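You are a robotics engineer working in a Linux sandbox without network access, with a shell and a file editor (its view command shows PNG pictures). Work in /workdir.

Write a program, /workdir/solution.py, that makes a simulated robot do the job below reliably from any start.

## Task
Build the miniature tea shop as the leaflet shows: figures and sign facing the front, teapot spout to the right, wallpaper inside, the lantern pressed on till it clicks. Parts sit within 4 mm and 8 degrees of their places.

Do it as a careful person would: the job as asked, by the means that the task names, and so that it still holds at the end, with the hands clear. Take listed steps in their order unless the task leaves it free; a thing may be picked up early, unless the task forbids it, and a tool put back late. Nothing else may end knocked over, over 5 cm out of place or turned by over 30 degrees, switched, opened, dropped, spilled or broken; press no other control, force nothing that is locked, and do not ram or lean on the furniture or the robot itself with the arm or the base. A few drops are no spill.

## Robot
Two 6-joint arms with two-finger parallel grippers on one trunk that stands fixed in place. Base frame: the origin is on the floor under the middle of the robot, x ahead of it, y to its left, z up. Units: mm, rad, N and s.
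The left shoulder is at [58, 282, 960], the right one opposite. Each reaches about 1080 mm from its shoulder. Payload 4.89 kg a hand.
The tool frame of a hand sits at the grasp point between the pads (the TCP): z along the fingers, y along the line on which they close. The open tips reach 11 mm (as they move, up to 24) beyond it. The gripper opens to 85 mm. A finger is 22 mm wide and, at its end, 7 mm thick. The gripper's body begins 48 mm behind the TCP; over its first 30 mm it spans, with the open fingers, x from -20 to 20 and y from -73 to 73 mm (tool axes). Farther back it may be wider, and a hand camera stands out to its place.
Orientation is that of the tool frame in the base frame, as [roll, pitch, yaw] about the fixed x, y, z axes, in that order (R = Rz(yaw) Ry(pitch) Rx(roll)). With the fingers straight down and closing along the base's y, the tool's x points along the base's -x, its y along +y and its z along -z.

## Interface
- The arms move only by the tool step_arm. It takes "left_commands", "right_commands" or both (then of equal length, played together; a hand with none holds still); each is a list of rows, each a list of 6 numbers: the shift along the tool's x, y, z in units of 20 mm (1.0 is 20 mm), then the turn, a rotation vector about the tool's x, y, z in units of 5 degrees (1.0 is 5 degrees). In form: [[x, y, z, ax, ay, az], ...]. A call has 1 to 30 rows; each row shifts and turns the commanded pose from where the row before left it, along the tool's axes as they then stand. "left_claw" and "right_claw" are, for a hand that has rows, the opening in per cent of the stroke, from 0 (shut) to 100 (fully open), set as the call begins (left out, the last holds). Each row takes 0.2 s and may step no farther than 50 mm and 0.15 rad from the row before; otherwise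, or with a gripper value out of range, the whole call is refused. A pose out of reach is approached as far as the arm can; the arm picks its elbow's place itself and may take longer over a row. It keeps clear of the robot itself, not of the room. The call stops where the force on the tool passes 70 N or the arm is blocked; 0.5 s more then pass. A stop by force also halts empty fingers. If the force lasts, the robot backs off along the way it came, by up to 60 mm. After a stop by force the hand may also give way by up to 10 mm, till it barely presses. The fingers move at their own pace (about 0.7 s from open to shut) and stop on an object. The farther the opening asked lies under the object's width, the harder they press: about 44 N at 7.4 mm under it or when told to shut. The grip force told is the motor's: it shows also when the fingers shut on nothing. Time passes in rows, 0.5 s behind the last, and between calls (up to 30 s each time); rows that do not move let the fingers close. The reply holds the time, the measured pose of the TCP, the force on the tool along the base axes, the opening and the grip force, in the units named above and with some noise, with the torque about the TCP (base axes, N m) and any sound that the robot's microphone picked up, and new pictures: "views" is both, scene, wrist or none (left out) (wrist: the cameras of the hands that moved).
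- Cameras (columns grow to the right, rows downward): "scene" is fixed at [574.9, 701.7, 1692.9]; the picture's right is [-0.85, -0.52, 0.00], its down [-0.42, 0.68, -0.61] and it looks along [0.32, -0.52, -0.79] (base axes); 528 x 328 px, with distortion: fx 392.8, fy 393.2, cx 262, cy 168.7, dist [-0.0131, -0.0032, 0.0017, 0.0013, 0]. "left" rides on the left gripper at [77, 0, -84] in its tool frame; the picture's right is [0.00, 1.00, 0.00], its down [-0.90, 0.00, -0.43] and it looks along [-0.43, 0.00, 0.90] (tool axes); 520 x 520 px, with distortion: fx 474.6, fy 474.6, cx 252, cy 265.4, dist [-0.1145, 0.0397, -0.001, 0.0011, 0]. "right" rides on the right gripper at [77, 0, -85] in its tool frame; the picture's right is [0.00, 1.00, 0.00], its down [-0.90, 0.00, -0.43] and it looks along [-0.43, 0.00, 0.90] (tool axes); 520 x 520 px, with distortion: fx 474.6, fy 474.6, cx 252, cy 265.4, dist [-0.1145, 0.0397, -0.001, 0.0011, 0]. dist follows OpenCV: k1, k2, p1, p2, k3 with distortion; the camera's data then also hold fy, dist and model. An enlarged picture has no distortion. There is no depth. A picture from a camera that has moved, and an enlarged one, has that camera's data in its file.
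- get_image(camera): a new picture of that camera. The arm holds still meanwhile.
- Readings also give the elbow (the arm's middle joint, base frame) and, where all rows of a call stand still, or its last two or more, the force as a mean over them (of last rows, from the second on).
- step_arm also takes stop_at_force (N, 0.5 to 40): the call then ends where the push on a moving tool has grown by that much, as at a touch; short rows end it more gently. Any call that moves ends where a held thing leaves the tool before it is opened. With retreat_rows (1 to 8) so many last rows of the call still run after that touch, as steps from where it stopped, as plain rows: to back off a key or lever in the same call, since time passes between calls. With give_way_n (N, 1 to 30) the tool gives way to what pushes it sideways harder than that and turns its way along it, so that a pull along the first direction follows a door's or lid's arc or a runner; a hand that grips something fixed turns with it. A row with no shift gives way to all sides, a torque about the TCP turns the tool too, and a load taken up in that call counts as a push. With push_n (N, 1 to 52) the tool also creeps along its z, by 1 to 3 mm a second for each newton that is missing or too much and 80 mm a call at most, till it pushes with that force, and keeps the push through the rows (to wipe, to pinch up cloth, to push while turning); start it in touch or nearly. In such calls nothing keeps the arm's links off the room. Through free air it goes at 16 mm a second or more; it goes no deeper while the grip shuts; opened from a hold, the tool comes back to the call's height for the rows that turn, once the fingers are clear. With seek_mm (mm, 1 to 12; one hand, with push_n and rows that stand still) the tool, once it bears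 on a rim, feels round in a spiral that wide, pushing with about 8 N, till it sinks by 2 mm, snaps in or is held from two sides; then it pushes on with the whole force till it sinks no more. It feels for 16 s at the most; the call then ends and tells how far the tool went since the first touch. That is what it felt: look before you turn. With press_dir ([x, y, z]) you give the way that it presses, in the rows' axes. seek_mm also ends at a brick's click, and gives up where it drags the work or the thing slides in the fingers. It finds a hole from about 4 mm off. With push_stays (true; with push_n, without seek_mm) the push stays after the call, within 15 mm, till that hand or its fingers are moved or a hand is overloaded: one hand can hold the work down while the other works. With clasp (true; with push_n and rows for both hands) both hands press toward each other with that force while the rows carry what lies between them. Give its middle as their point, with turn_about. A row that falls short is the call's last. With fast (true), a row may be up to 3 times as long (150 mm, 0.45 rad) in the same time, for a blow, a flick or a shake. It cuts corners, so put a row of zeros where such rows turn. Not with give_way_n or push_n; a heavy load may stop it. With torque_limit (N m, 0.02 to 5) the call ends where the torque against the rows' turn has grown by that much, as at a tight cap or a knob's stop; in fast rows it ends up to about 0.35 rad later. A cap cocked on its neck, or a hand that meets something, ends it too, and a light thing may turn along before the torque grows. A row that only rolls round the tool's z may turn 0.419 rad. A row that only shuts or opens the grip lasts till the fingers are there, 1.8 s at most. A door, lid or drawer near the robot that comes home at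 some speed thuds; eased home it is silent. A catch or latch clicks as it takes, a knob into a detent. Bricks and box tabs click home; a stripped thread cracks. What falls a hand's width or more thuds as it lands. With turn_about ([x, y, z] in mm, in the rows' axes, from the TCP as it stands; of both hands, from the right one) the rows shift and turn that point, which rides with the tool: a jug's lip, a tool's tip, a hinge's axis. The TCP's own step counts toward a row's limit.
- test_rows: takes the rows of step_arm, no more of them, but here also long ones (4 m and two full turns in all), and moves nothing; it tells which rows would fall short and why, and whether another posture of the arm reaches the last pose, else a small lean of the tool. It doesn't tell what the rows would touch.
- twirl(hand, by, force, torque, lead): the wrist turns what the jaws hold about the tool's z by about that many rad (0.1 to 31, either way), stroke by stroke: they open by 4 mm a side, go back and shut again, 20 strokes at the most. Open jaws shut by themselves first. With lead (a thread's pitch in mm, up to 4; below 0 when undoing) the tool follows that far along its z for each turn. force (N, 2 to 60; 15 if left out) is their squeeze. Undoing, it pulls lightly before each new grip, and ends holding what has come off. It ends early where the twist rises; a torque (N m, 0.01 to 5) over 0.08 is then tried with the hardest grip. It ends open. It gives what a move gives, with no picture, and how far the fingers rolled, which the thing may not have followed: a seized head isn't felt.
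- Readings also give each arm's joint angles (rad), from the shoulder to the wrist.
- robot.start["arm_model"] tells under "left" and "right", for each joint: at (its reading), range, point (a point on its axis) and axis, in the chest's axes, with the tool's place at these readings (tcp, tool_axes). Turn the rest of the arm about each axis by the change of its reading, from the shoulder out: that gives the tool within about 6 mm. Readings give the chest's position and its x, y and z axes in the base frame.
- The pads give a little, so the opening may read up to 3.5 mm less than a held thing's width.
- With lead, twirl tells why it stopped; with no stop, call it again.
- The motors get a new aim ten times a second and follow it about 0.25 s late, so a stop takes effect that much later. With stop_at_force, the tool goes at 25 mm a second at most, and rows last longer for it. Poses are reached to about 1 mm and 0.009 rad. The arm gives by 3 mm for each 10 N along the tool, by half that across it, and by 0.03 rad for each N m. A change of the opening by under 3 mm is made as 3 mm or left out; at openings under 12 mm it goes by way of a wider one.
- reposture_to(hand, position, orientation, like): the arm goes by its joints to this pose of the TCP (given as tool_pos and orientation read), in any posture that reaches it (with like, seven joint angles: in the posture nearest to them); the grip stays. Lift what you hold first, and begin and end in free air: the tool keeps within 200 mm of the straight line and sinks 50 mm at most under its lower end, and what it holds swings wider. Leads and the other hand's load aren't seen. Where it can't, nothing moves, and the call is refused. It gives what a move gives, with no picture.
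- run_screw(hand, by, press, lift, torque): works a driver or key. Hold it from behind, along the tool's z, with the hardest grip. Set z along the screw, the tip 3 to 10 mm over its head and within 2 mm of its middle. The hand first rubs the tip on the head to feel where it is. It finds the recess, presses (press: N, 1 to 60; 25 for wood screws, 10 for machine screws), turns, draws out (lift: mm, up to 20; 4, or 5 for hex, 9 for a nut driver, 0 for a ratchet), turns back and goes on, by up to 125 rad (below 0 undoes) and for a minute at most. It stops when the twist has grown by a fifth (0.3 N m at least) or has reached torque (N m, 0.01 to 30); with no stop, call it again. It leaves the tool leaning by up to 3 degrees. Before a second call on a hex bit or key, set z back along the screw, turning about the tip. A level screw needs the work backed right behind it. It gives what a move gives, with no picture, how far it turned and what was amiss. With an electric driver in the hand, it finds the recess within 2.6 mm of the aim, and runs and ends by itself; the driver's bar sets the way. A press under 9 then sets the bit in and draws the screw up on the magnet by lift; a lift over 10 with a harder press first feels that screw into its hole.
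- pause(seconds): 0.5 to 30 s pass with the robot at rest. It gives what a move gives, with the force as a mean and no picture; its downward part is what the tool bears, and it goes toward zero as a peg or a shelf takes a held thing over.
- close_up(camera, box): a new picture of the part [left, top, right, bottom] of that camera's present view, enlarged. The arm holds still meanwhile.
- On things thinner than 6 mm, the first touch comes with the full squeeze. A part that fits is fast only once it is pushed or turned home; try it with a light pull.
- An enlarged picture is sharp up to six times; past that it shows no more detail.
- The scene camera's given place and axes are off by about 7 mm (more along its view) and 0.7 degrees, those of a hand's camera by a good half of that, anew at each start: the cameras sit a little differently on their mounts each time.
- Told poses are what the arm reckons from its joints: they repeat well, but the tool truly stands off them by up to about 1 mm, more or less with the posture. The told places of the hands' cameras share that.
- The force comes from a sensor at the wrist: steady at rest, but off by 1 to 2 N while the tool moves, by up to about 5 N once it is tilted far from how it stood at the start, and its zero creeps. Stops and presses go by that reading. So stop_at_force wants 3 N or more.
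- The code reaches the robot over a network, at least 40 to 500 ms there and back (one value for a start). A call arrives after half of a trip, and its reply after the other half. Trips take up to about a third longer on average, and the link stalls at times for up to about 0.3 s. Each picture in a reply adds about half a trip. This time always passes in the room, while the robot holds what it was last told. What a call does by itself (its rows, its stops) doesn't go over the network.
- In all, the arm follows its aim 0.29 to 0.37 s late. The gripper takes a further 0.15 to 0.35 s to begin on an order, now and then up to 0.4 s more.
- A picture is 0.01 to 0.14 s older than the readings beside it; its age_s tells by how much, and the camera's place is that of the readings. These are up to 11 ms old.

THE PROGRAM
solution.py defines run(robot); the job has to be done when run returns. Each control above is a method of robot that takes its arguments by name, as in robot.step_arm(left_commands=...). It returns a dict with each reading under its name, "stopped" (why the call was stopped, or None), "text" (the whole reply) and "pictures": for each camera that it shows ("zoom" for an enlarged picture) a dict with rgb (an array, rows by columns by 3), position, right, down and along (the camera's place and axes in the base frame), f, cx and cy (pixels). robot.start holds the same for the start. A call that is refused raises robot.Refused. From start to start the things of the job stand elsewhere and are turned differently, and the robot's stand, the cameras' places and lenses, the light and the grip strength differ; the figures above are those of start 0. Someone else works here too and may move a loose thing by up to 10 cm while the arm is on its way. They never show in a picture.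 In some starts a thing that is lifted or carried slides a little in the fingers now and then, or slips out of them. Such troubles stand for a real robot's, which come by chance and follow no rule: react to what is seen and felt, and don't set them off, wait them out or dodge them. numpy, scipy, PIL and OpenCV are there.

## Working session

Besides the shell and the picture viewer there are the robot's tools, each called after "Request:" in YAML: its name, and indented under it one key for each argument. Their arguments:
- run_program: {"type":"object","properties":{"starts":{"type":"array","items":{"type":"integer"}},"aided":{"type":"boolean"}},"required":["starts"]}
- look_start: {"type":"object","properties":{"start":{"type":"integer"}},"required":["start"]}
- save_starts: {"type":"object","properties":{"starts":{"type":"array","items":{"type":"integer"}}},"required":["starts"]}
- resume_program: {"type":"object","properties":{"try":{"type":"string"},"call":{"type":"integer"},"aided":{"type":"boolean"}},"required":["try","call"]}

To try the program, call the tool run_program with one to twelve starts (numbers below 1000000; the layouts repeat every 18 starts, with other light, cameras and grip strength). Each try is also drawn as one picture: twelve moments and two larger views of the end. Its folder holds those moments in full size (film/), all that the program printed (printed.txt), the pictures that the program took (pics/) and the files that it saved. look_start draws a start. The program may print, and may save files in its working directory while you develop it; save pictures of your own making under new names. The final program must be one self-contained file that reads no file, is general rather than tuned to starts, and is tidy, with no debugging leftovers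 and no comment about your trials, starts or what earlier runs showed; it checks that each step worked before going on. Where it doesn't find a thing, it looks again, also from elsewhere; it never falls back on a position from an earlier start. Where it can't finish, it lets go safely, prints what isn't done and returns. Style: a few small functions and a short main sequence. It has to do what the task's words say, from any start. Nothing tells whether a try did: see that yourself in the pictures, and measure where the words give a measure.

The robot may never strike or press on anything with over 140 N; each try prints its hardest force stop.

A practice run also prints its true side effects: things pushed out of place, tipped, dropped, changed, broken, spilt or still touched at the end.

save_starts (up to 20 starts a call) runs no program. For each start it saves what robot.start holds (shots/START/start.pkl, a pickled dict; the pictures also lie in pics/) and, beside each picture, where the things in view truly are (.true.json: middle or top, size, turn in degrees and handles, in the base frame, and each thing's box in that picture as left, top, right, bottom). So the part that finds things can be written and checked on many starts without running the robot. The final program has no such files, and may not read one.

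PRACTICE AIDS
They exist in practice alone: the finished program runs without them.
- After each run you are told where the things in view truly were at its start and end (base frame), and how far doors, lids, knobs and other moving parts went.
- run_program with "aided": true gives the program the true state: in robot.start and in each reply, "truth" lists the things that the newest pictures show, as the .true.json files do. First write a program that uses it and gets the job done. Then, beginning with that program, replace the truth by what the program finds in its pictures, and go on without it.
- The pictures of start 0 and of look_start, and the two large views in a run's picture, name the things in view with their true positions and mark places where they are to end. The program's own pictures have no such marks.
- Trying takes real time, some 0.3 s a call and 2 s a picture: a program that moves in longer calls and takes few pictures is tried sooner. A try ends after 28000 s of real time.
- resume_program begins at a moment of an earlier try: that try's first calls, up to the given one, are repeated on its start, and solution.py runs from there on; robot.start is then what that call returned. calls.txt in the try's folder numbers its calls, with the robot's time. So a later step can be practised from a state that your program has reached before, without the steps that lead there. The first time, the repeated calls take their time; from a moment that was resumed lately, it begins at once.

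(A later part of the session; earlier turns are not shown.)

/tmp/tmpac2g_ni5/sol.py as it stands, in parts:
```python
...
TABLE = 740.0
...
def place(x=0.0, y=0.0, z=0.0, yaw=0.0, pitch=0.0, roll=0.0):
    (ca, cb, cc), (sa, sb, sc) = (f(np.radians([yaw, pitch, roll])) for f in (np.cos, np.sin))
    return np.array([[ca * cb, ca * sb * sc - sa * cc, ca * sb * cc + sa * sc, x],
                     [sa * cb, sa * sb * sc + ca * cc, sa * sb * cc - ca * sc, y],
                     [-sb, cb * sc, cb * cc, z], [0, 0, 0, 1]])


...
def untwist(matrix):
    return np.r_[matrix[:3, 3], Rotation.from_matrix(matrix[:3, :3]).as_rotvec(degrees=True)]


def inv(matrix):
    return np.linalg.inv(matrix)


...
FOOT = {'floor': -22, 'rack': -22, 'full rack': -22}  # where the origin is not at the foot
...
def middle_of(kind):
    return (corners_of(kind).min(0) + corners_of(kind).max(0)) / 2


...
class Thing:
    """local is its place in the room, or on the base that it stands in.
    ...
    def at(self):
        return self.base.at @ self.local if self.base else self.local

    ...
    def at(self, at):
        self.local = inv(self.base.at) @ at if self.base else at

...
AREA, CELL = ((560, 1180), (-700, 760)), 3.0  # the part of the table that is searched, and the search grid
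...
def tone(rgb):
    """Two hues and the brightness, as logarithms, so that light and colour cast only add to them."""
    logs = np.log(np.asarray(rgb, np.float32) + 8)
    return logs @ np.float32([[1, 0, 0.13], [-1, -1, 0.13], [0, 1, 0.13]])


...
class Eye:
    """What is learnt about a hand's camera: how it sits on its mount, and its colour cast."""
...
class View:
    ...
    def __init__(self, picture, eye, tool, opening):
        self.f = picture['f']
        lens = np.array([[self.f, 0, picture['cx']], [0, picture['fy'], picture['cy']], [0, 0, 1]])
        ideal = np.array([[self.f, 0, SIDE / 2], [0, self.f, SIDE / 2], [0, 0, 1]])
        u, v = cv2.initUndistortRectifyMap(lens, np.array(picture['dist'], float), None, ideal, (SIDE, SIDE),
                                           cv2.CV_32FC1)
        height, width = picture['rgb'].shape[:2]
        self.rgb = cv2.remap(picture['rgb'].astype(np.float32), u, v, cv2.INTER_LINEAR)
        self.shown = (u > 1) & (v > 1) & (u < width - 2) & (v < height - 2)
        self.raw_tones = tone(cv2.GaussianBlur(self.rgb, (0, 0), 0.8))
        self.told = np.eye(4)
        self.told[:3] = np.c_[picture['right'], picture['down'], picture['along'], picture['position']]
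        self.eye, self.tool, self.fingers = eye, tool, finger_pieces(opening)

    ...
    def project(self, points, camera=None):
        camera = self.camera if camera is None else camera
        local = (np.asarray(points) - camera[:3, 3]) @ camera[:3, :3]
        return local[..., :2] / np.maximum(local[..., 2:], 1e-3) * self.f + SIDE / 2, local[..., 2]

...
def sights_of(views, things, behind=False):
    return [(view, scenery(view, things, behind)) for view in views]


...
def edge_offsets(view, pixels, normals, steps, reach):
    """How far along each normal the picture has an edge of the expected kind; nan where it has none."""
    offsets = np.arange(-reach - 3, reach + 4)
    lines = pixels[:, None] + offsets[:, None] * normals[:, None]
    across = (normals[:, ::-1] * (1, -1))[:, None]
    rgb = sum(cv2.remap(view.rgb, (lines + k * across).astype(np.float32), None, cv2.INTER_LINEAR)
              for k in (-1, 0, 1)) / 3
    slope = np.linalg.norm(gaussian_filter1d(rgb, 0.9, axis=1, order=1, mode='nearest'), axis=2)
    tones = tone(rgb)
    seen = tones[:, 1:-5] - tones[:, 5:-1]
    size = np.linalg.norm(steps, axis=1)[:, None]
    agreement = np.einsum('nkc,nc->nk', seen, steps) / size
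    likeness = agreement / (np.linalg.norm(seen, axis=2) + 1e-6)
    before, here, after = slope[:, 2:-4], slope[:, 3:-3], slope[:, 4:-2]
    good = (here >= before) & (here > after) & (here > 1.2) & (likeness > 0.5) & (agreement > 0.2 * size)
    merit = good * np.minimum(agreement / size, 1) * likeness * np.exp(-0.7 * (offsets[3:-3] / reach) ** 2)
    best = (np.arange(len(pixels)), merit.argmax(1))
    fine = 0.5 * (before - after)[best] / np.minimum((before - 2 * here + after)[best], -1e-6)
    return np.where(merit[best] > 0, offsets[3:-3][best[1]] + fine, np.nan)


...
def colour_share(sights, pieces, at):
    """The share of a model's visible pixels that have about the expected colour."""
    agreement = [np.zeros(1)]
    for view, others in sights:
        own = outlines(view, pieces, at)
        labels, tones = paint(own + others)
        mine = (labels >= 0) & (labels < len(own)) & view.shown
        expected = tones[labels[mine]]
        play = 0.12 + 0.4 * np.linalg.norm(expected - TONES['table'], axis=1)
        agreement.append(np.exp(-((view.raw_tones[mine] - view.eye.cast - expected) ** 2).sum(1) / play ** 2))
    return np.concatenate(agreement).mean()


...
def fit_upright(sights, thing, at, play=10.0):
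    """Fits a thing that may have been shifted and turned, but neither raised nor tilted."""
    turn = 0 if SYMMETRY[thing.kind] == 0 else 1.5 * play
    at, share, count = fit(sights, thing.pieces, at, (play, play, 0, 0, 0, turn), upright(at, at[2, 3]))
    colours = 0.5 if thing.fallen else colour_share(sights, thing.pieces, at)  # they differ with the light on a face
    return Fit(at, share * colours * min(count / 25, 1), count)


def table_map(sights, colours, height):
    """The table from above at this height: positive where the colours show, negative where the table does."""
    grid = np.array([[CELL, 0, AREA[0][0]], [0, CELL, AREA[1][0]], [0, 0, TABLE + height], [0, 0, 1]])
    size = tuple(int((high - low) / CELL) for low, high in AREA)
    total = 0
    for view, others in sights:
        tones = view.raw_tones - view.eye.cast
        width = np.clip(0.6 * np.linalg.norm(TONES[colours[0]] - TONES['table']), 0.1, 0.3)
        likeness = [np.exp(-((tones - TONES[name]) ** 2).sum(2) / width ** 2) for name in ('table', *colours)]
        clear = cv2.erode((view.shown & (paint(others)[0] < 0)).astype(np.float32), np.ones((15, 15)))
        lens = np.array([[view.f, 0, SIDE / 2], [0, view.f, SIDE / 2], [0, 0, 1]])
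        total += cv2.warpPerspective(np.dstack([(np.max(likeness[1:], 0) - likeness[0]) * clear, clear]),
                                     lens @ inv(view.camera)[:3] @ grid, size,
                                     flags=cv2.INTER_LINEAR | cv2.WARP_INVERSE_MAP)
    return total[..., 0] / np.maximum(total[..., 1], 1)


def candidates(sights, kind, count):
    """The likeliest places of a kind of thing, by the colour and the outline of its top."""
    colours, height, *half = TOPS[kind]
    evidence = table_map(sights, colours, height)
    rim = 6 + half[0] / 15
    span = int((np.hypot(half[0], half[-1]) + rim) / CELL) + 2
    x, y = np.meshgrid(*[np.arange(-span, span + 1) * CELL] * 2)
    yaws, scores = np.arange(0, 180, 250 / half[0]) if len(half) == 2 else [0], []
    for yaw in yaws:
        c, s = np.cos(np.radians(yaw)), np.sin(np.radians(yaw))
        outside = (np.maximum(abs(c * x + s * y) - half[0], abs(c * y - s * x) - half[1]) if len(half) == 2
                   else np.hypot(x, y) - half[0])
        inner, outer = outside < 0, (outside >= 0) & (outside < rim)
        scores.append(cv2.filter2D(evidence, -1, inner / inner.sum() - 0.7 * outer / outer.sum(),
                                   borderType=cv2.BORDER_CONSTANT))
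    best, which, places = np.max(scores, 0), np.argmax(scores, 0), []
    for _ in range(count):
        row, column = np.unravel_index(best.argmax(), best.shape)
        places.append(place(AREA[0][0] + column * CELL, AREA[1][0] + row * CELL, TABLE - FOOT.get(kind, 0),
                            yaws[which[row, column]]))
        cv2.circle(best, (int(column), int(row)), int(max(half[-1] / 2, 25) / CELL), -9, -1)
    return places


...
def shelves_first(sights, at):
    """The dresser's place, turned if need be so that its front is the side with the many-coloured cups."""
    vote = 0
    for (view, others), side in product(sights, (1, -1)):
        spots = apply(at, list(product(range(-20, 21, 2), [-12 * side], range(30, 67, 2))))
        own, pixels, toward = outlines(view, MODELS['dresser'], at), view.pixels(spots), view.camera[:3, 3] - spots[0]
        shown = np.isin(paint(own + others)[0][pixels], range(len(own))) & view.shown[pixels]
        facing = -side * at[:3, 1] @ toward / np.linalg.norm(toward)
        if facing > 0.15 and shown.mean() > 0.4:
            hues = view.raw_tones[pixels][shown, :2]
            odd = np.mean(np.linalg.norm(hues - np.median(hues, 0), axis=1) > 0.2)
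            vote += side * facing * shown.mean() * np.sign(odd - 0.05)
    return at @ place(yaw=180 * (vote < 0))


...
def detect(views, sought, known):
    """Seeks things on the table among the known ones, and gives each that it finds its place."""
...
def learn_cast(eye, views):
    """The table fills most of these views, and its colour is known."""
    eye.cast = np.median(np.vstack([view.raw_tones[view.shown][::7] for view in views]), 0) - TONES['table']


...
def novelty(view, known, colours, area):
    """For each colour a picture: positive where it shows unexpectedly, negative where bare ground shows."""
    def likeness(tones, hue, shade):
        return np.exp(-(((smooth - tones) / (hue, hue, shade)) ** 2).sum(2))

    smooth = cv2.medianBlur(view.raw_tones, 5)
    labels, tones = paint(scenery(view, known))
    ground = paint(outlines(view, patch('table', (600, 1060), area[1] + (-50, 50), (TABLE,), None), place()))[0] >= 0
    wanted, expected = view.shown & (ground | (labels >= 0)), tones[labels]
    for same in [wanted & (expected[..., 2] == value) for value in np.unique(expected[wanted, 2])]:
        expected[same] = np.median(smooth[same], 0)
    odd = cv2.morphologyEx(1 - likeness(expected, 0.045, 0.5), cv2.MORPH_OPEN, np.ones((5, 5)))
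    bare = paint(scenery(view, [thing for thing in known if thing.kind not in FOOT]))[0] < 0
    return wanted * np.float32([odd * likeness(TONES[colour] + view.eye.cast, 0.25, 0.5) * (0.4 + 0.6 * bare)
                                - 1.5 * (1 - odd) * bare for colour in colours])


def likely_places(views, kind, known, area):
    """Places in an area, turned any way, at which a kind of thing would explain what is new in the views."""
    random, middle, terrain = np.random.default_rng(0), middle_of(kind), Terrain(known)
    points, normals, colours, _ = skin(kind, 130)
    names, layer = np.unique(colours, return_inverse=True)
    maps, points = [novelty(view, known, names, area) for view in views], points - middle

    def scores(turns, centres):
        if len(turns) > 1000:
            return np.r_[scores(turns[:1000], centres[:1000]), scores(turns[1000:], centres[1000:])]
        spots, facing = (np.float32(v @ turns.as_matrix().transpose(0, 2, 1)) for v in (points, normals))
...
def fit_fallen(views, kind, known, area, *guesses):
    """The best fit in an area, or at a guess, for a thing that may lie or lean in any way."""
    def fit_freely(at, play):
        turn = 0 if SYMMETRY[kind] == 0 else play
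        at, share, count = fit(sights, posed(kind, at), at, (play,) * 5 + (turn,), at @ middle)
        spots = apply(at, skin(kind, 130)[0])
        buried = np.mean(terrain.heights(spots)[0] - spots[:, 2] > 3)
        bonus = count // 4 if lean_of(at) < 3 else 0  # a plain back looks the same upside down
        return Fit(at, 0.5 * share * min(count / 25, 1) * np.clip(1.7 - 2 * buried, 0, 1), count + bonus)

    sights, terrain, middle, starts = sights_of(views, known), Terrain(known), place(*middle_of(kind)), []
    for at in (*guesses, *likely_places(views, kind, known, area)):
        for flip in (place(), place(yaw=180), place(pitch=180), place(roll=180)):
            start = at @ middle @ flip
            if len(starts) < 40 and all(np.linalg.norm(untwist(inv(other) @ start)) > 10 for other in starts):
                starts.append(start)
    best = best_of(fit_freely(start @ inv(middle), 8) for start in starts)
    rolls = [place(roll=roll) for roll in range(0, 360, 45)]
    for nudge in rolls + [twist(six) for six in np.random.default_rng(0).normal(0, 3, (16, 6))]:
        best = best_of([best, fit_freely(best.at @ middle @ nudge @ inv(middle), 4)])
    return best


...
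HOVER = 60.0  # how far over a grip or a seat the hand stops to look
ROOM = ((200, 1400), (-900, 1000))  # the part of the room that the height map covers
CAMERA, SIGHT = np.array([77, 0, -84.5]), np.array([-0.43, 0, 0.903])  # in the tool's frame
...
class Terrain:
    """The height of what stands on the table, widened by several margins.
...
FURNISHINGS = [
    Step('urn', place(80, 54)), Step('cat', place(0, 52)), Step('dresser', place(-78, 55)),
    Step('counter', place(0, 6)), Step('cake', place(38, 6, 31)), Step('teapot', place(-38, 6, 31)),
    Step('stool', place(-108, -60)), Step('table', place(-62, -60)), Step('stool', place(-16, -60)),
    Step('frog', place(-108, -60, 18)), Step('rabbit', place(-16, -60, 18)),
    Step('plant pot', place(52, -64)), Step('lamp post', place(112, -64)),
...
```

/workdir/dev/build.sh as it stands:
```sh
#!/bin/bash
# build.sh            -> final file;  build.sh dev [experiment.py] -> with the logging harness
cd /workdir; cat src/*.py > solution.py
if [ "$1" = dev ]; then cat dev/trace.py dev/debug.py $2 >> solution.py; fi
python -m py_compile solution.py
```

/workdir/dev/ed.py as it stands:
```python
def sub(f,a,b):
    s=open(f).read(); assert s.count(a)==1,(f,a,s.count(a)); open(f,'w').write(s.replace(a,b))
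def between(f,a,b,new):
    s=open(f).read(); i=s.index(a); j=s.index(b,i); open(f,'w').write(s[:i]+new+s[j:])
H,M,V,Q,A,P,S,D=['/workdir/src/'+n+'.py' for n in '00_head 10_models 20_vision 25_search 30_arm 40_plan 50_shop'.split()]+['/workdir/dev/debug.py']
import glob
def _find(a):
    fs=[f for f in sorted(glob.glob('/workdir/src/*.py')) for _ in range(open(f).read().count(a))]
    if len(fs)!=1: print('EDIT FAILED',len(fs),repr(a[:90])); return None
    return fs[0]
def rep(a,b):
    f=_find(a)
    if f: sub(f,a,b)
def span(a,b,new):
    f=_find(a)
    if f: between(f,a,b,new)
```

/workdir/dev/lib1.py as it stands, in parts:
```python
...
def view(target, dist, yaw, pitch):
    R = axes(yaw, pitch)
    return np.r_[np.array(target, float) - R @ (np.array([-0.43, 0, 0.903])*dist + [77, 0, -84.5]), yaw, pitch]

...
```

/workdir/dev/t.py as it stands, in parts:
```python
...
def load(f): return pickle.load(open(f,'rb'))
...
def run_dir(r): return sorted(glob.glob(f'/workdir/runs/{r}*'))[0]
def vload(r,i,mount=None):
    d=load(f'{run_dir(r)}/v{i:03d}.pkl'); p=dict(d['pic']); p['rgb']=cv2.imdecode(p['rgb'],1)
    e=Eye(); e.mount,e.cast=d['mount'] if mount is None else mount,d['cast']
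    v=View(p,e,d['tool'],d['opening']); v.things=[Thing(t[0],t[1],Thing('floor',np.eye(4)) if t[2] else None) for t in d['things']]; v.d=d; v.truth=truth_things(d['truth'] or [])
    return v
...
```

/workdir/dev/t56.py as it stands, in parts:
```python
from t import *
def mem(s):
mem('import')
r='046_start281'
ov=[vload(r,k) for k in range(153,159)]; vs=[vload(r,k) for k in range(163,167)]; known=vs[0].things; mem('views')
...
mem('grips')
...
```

```bash
cd /workdir; cp -r src src_c14a; cd dev; cat > t57.py <<'E'
from t import *
out=[]
for r in ('046_start281','046_start276','046_start285'):
    ov=[vload(r,k,) for k in range(6)]; late=vload(r,40); mounts={}
    for k in range(20,130):
        d=load(f'{run_dir(r)}/v{k:03d}.pkl'); mounts[d['hand']]=d['mount'],d['cast']
    for v in ov: v.eye.mount,v.eye.cast=mounts[v.d['hand']]
    e=Eye(); learn_cast(e,ov[:2]); out.append((r,'cast',np.r_[e.cast*100,0,0,0,0]))
    ts=[Thing(s.kind) for s in FURNISHINGS]; detect(ov,ts,[])
    out+=[(r,'det '+t.kind,np.r_[t.at[:3,3],0,0,0,0] if t.known else np.zeros(7)) for t in ts if t.kind!='stool']
    for k in range(24,150,3):
        v=vload(r,k)
        for t in v.things:
            f=fit_upright(sights_of([v],[o for o in v.things if o is not t]),t,t.at,4) if np.linalg.norm(v.project(t.middle)[0]-290)<150 else None
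            if f: out.append((r,f'{k} {t.kind}',np.r_[untwist(inv(t.at)@f.at),f.merit]))
pickle.dump(out,open(sys.argv[1],'wb'))
E
time python t57.py ../tmp/before.pkl
cat > e_.py <<'E'
from ed import *
rep("cv2.remap(picture['rgb'].astype(np.float32), u, v, cv2.INTER_LINEAR)","cv2.remap(picture['rgb'], u, v, cv2.INTER_LINEAR)")
rep("self.raw_tones = tone(cv2.GaussianBlur(self.rgb, (0, 0), 0.8))","self.soft = cv2.GaussianBlur(self.rgb, (0, 0), 0.8)")
rep("""    rgb = sum(cv2.remap(view.rgb, (lines + k * across).astype(np.float32), None, cv2.INTER_LINEAR)
              for k in (-1, 0, 1)) / 3
""","""    rgb = np.mean([cv2.remap(view.rgb, np.float32(lines + k * across), None, cv2.INTER_LINEAR) for k in (-1, 0, 1)],
                  0, np.float32)
""")
rep("view.raw_tones[mine]","tone(view.soft[mine])")
rep("view.raw_tones - view.eye.cast","tone(view.soft) - view.eye.cast")
rep("view.raw_tones[pixels][shown, :2]","tone(view.soft[pixels])[shown, :2]")
rep("np.vstack([view.raw_tones[view.shown][::7] for view in views])","tone(np.vstack([view.soft[view.shown][::7] for view in views]))")
rep("cv2.medianBlur(view.raw_tones, 5)","cv2.medianBlur(tone(view.soft), 5)")
rep("ROOM = ((200, 1400), (-900, 1000))","ROOM = ((420, 1250), (-800, 880))")
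rep("""    yaws, scores = np.arange(0, 180, 250 / half[0]) if len(half) == 2 else [0], []
    for yaw in yaws:
""","""    best, yaws, places = np.full_like(evidence, -9), np.zeros(evidence.shape), []
    for yaw in np.arange(0, 180, 250 / half[0]) if len(half) == 2 else [0]:
""")
rep("""        scores.append(cv2.filter2D(evidence, -1, inner / inner.sum() - 0.7 * outer / outer.sum(),
                                   borderType=cv2.BORDER_CONSTANT))
    best, which, places = np.max(scores, 0), np.argmax(scores, 0), []
""","""        mask = inner / inner.sum() - 0.7 * outer / outer.sum()
        scores = cv2.filter2D(evidence, -1, mask, borderType=cv2.BORDER_CONSTANT)
        yaws[scores > best] = yaw
        best = np.maximum(best, scores)
""")
rep("""        places.append(place(AREA[0][0] + column * CELL, AREA[1][0] + row * CELL, TABLE - FOOT.get(kind, 0),
                            yaws[which[row, column]]))
""","""        places.append(place(AREA[0][0] + column * CELL, AREA[1][0] + row * CELL, TABLE - FOOT.get(kind, 0),
                            yaws[row, column]))
""")
rep("return wanted * np.float32([odd","return wanted * np.float16([odd")
rep("""def likely_places(views, kind, known, area):""","""def likely_places(views, kind, known, terrain, area):""")
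rep("random, middle, terrain = np.random.default_rng(0), middle_of(kind), Terrain(known)","random, middle = np.random.default_rng(0), middle_of(kind)")
rep("*likely_places(views, kind, known, area)","*likely_places(views, kind, known, terrain, area)")
E
python e_.py; grep -n raw_tones ../src/*.py; time python t57.py ../tmp/after.pkl; python t56.py; python - <<'E'
import pickle,numpy as np
a,b=[pickle.load(open(f'/workdir/tmp/{n}.pkl','rb')) for n in('before','after')]
np.set_printoptions(suppress=True,precision=3,linewidth=200)
d=np.array([y[2]-x[2] for x,y in zip(a,b) if x[2][6]>.2]); print(len(a),len(b),len(d)); print('mean',d.mean(0)); print('p95',np.percentile(abs(d),95,axis=0)); print('max',abs(d).max(0))
for x,y in zip(a,b):
    if x[1]=='cast' or x[1].startswith('det') and abs(x[2]-y[2]).max()>.1: print(x[:2],y[2]-x[2])
E
```

```text
import {'VmHWM': 91, 'VmRSS': 91, 'RssAnon': 43}
views {'VmHWM': 126, 'VmRSS': 126, 'RssAnon': 74}
0.44457547169811323 [ 693.07 -272.62  756.68]
fallen4 {'VmHWM': 205, 'VmRSS': 148, 'RssAnon': 91}
0.35507246376811596
fallen6 {'VmHWM': 217, 'VmRSS': 205, 'RssAnon': 148}
cat {'VmHWM': 205, 'VmRSS': 205, 'RssAnon': 148}
awning {'VmHWM': 205, 'VmRSS': 205, 'RssAnon': 148}
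counter {'VmHWM': 205, 'VmRSS': 205, 'RssAnon': 148}
short wall {'VmHWM': 205, 'VmRSS': 205, 'RssAnon': 148}
long wall {'VmHWM': 205, 'VmRSS': 205, 'RssAnon': 148}
grips {'VmHWM': 205, 'VmRSS': 205, 'RssAnon': 148}
detect {'VmHWM': 207, 'VmRSS': 207, 'RssAnon': 148}
floor {'VmHWM': 207, 'VmRSS': 207, 'RssAnon': 148}
417 417 351
mean [-0.001 -0.     0.    -0.    -0.     0.001 -0.   ]
p95 [0.023 0.014 0.    0.    0.    0.07  0.014]
max [0.317 0.092 0.    0.    0.    0.68  0.039]
('046_start281', 'cast') [-0.041 -0.051  0.003  0.     0.     0.     0.   ]
('046_start281', 'det cat') [1.16  0.568 0.    0.    0.    0.    0.   ]
('046_start276', 'cast') [-0.05   0.002  0.02   0.     0.     0.     0.   ]
('046_start285', 'cast') [-0.069  0.006  0.002  0.     0.     0.     0.   ]
real	0m45.019s
user	0m45.594s
sys	0m0.392s

real	0m45.631s
user	0m47.222s
sys	0m0.544s
```

```bash
cd /workdir; bash dev/build.sh; awk 'length>120{print FILENAME":"FNR}' solution.py; grep -n -i 'truth\|pickle\|open(\|debug\|trial\|start [0-9]\|print(' solution.py; wc -l solution.py; cd dev; (python dry.py 3 6 > ../tmp/d1.txt & python t52.py > ../tmp/d2.txt 2>&1; wait); cut -c1-200 ../tmp/d1.txt; tail -12 ../tmp/d2.txt | cut -c1-200; cd ..; cp solution.py tmp/solution_047.py; rm -rf src_c14a; cp -r src src_c14a
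```

```text
1054:def footprint(thing):
1076:    return outline_of(*(footprint(Thing(slab.kind, at)) for at in stages(slab.at, goal, 4)), margin=margin)
1519:            elif not any(distance_to(footprint(a), b.middle) < 0 for other in sound
1567:            if base and not (base.known and distance_to(footprint(base), at[:2, 3]) < 0):
1789:        taken, places = [footprint(other) for other in self.others(thing)] + list(keep_off), []
1791:        shapes = [footprint(Thing(thing.kind, place(yaw=yaw))) for yaw in yaws]
1838:        kind, taken = thing.kind, [footprint(other) for other in self.others(thing)]
1908:                slopes[other] = (top - ground) / max(distance_to(footprint(other), middle), 10)
1946:            return [thing for thing in self.loose() if not thing.base and overlap(footprint(thing), lane)]
1984:        loose = [(footprint(thing), 4 if thing.kind == 'awning' else 1) for thing in self.loose() if not thing.base]
1986:        rack, rack_lane = footprint(self.rack), swept(self.rack, drawn, 5)
1987:        gap = min(6, min(distance_to(a, corner) for a, b in permutations([rack, footprint(self.floor)])
1992:            shape, lane = footprint(moved), swept(self.floor, moved.at, 10)
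2012:            if not stays and overlap(swept(self.rack, goal, 5), footprint(self.floor)):
2014:            blocked = any(overlap(swept(self.rack, goal, 10), footprint(thing)) for thing in self.loose('awning'))
2132:                print(f'Mishap: {trouble}.')
2196:        print(f'Stopped: {trouble}. Not fitted: {", ".join(thing.kind for thing in shop.loose())}.')
2197 solution.py
3 F897,149,-91 r:stoo by:floo floor[-60 -15]0 r:dres by:sign rack[-60   0]0 loL-20 shL0 shL-12 by:sign rack[60  0]0 awL0 siL-12 sign0 fitted 19 loose 0 18s
4 F890,60,-87 r:urn r:tabl by:floo floor[-130   45]0 r:coun by:sign rack[-40   0]0 loL0 shL0 shL-12 by:sign rack[40  0]0 awL0 siL0 sign0 fitted 19 loose 0 17s
5 F919,31,-90 r:coun r:cake r:tabl by:floo floor[-180   15]0 r:dres by:sign rack[-30   0]0 loL-12 shL0 shL-12 by:sign rack[30  0]0 awL0 siL0 sign0 fitted 19 loose 0 18s
Traceback (most recent call last):
  File "/workdir/dev/t52.py", line 16, in <module>
    if sys.argv[1]!='cat':
       ~~~~~~~~^^^
IndexError: list index out of range
```

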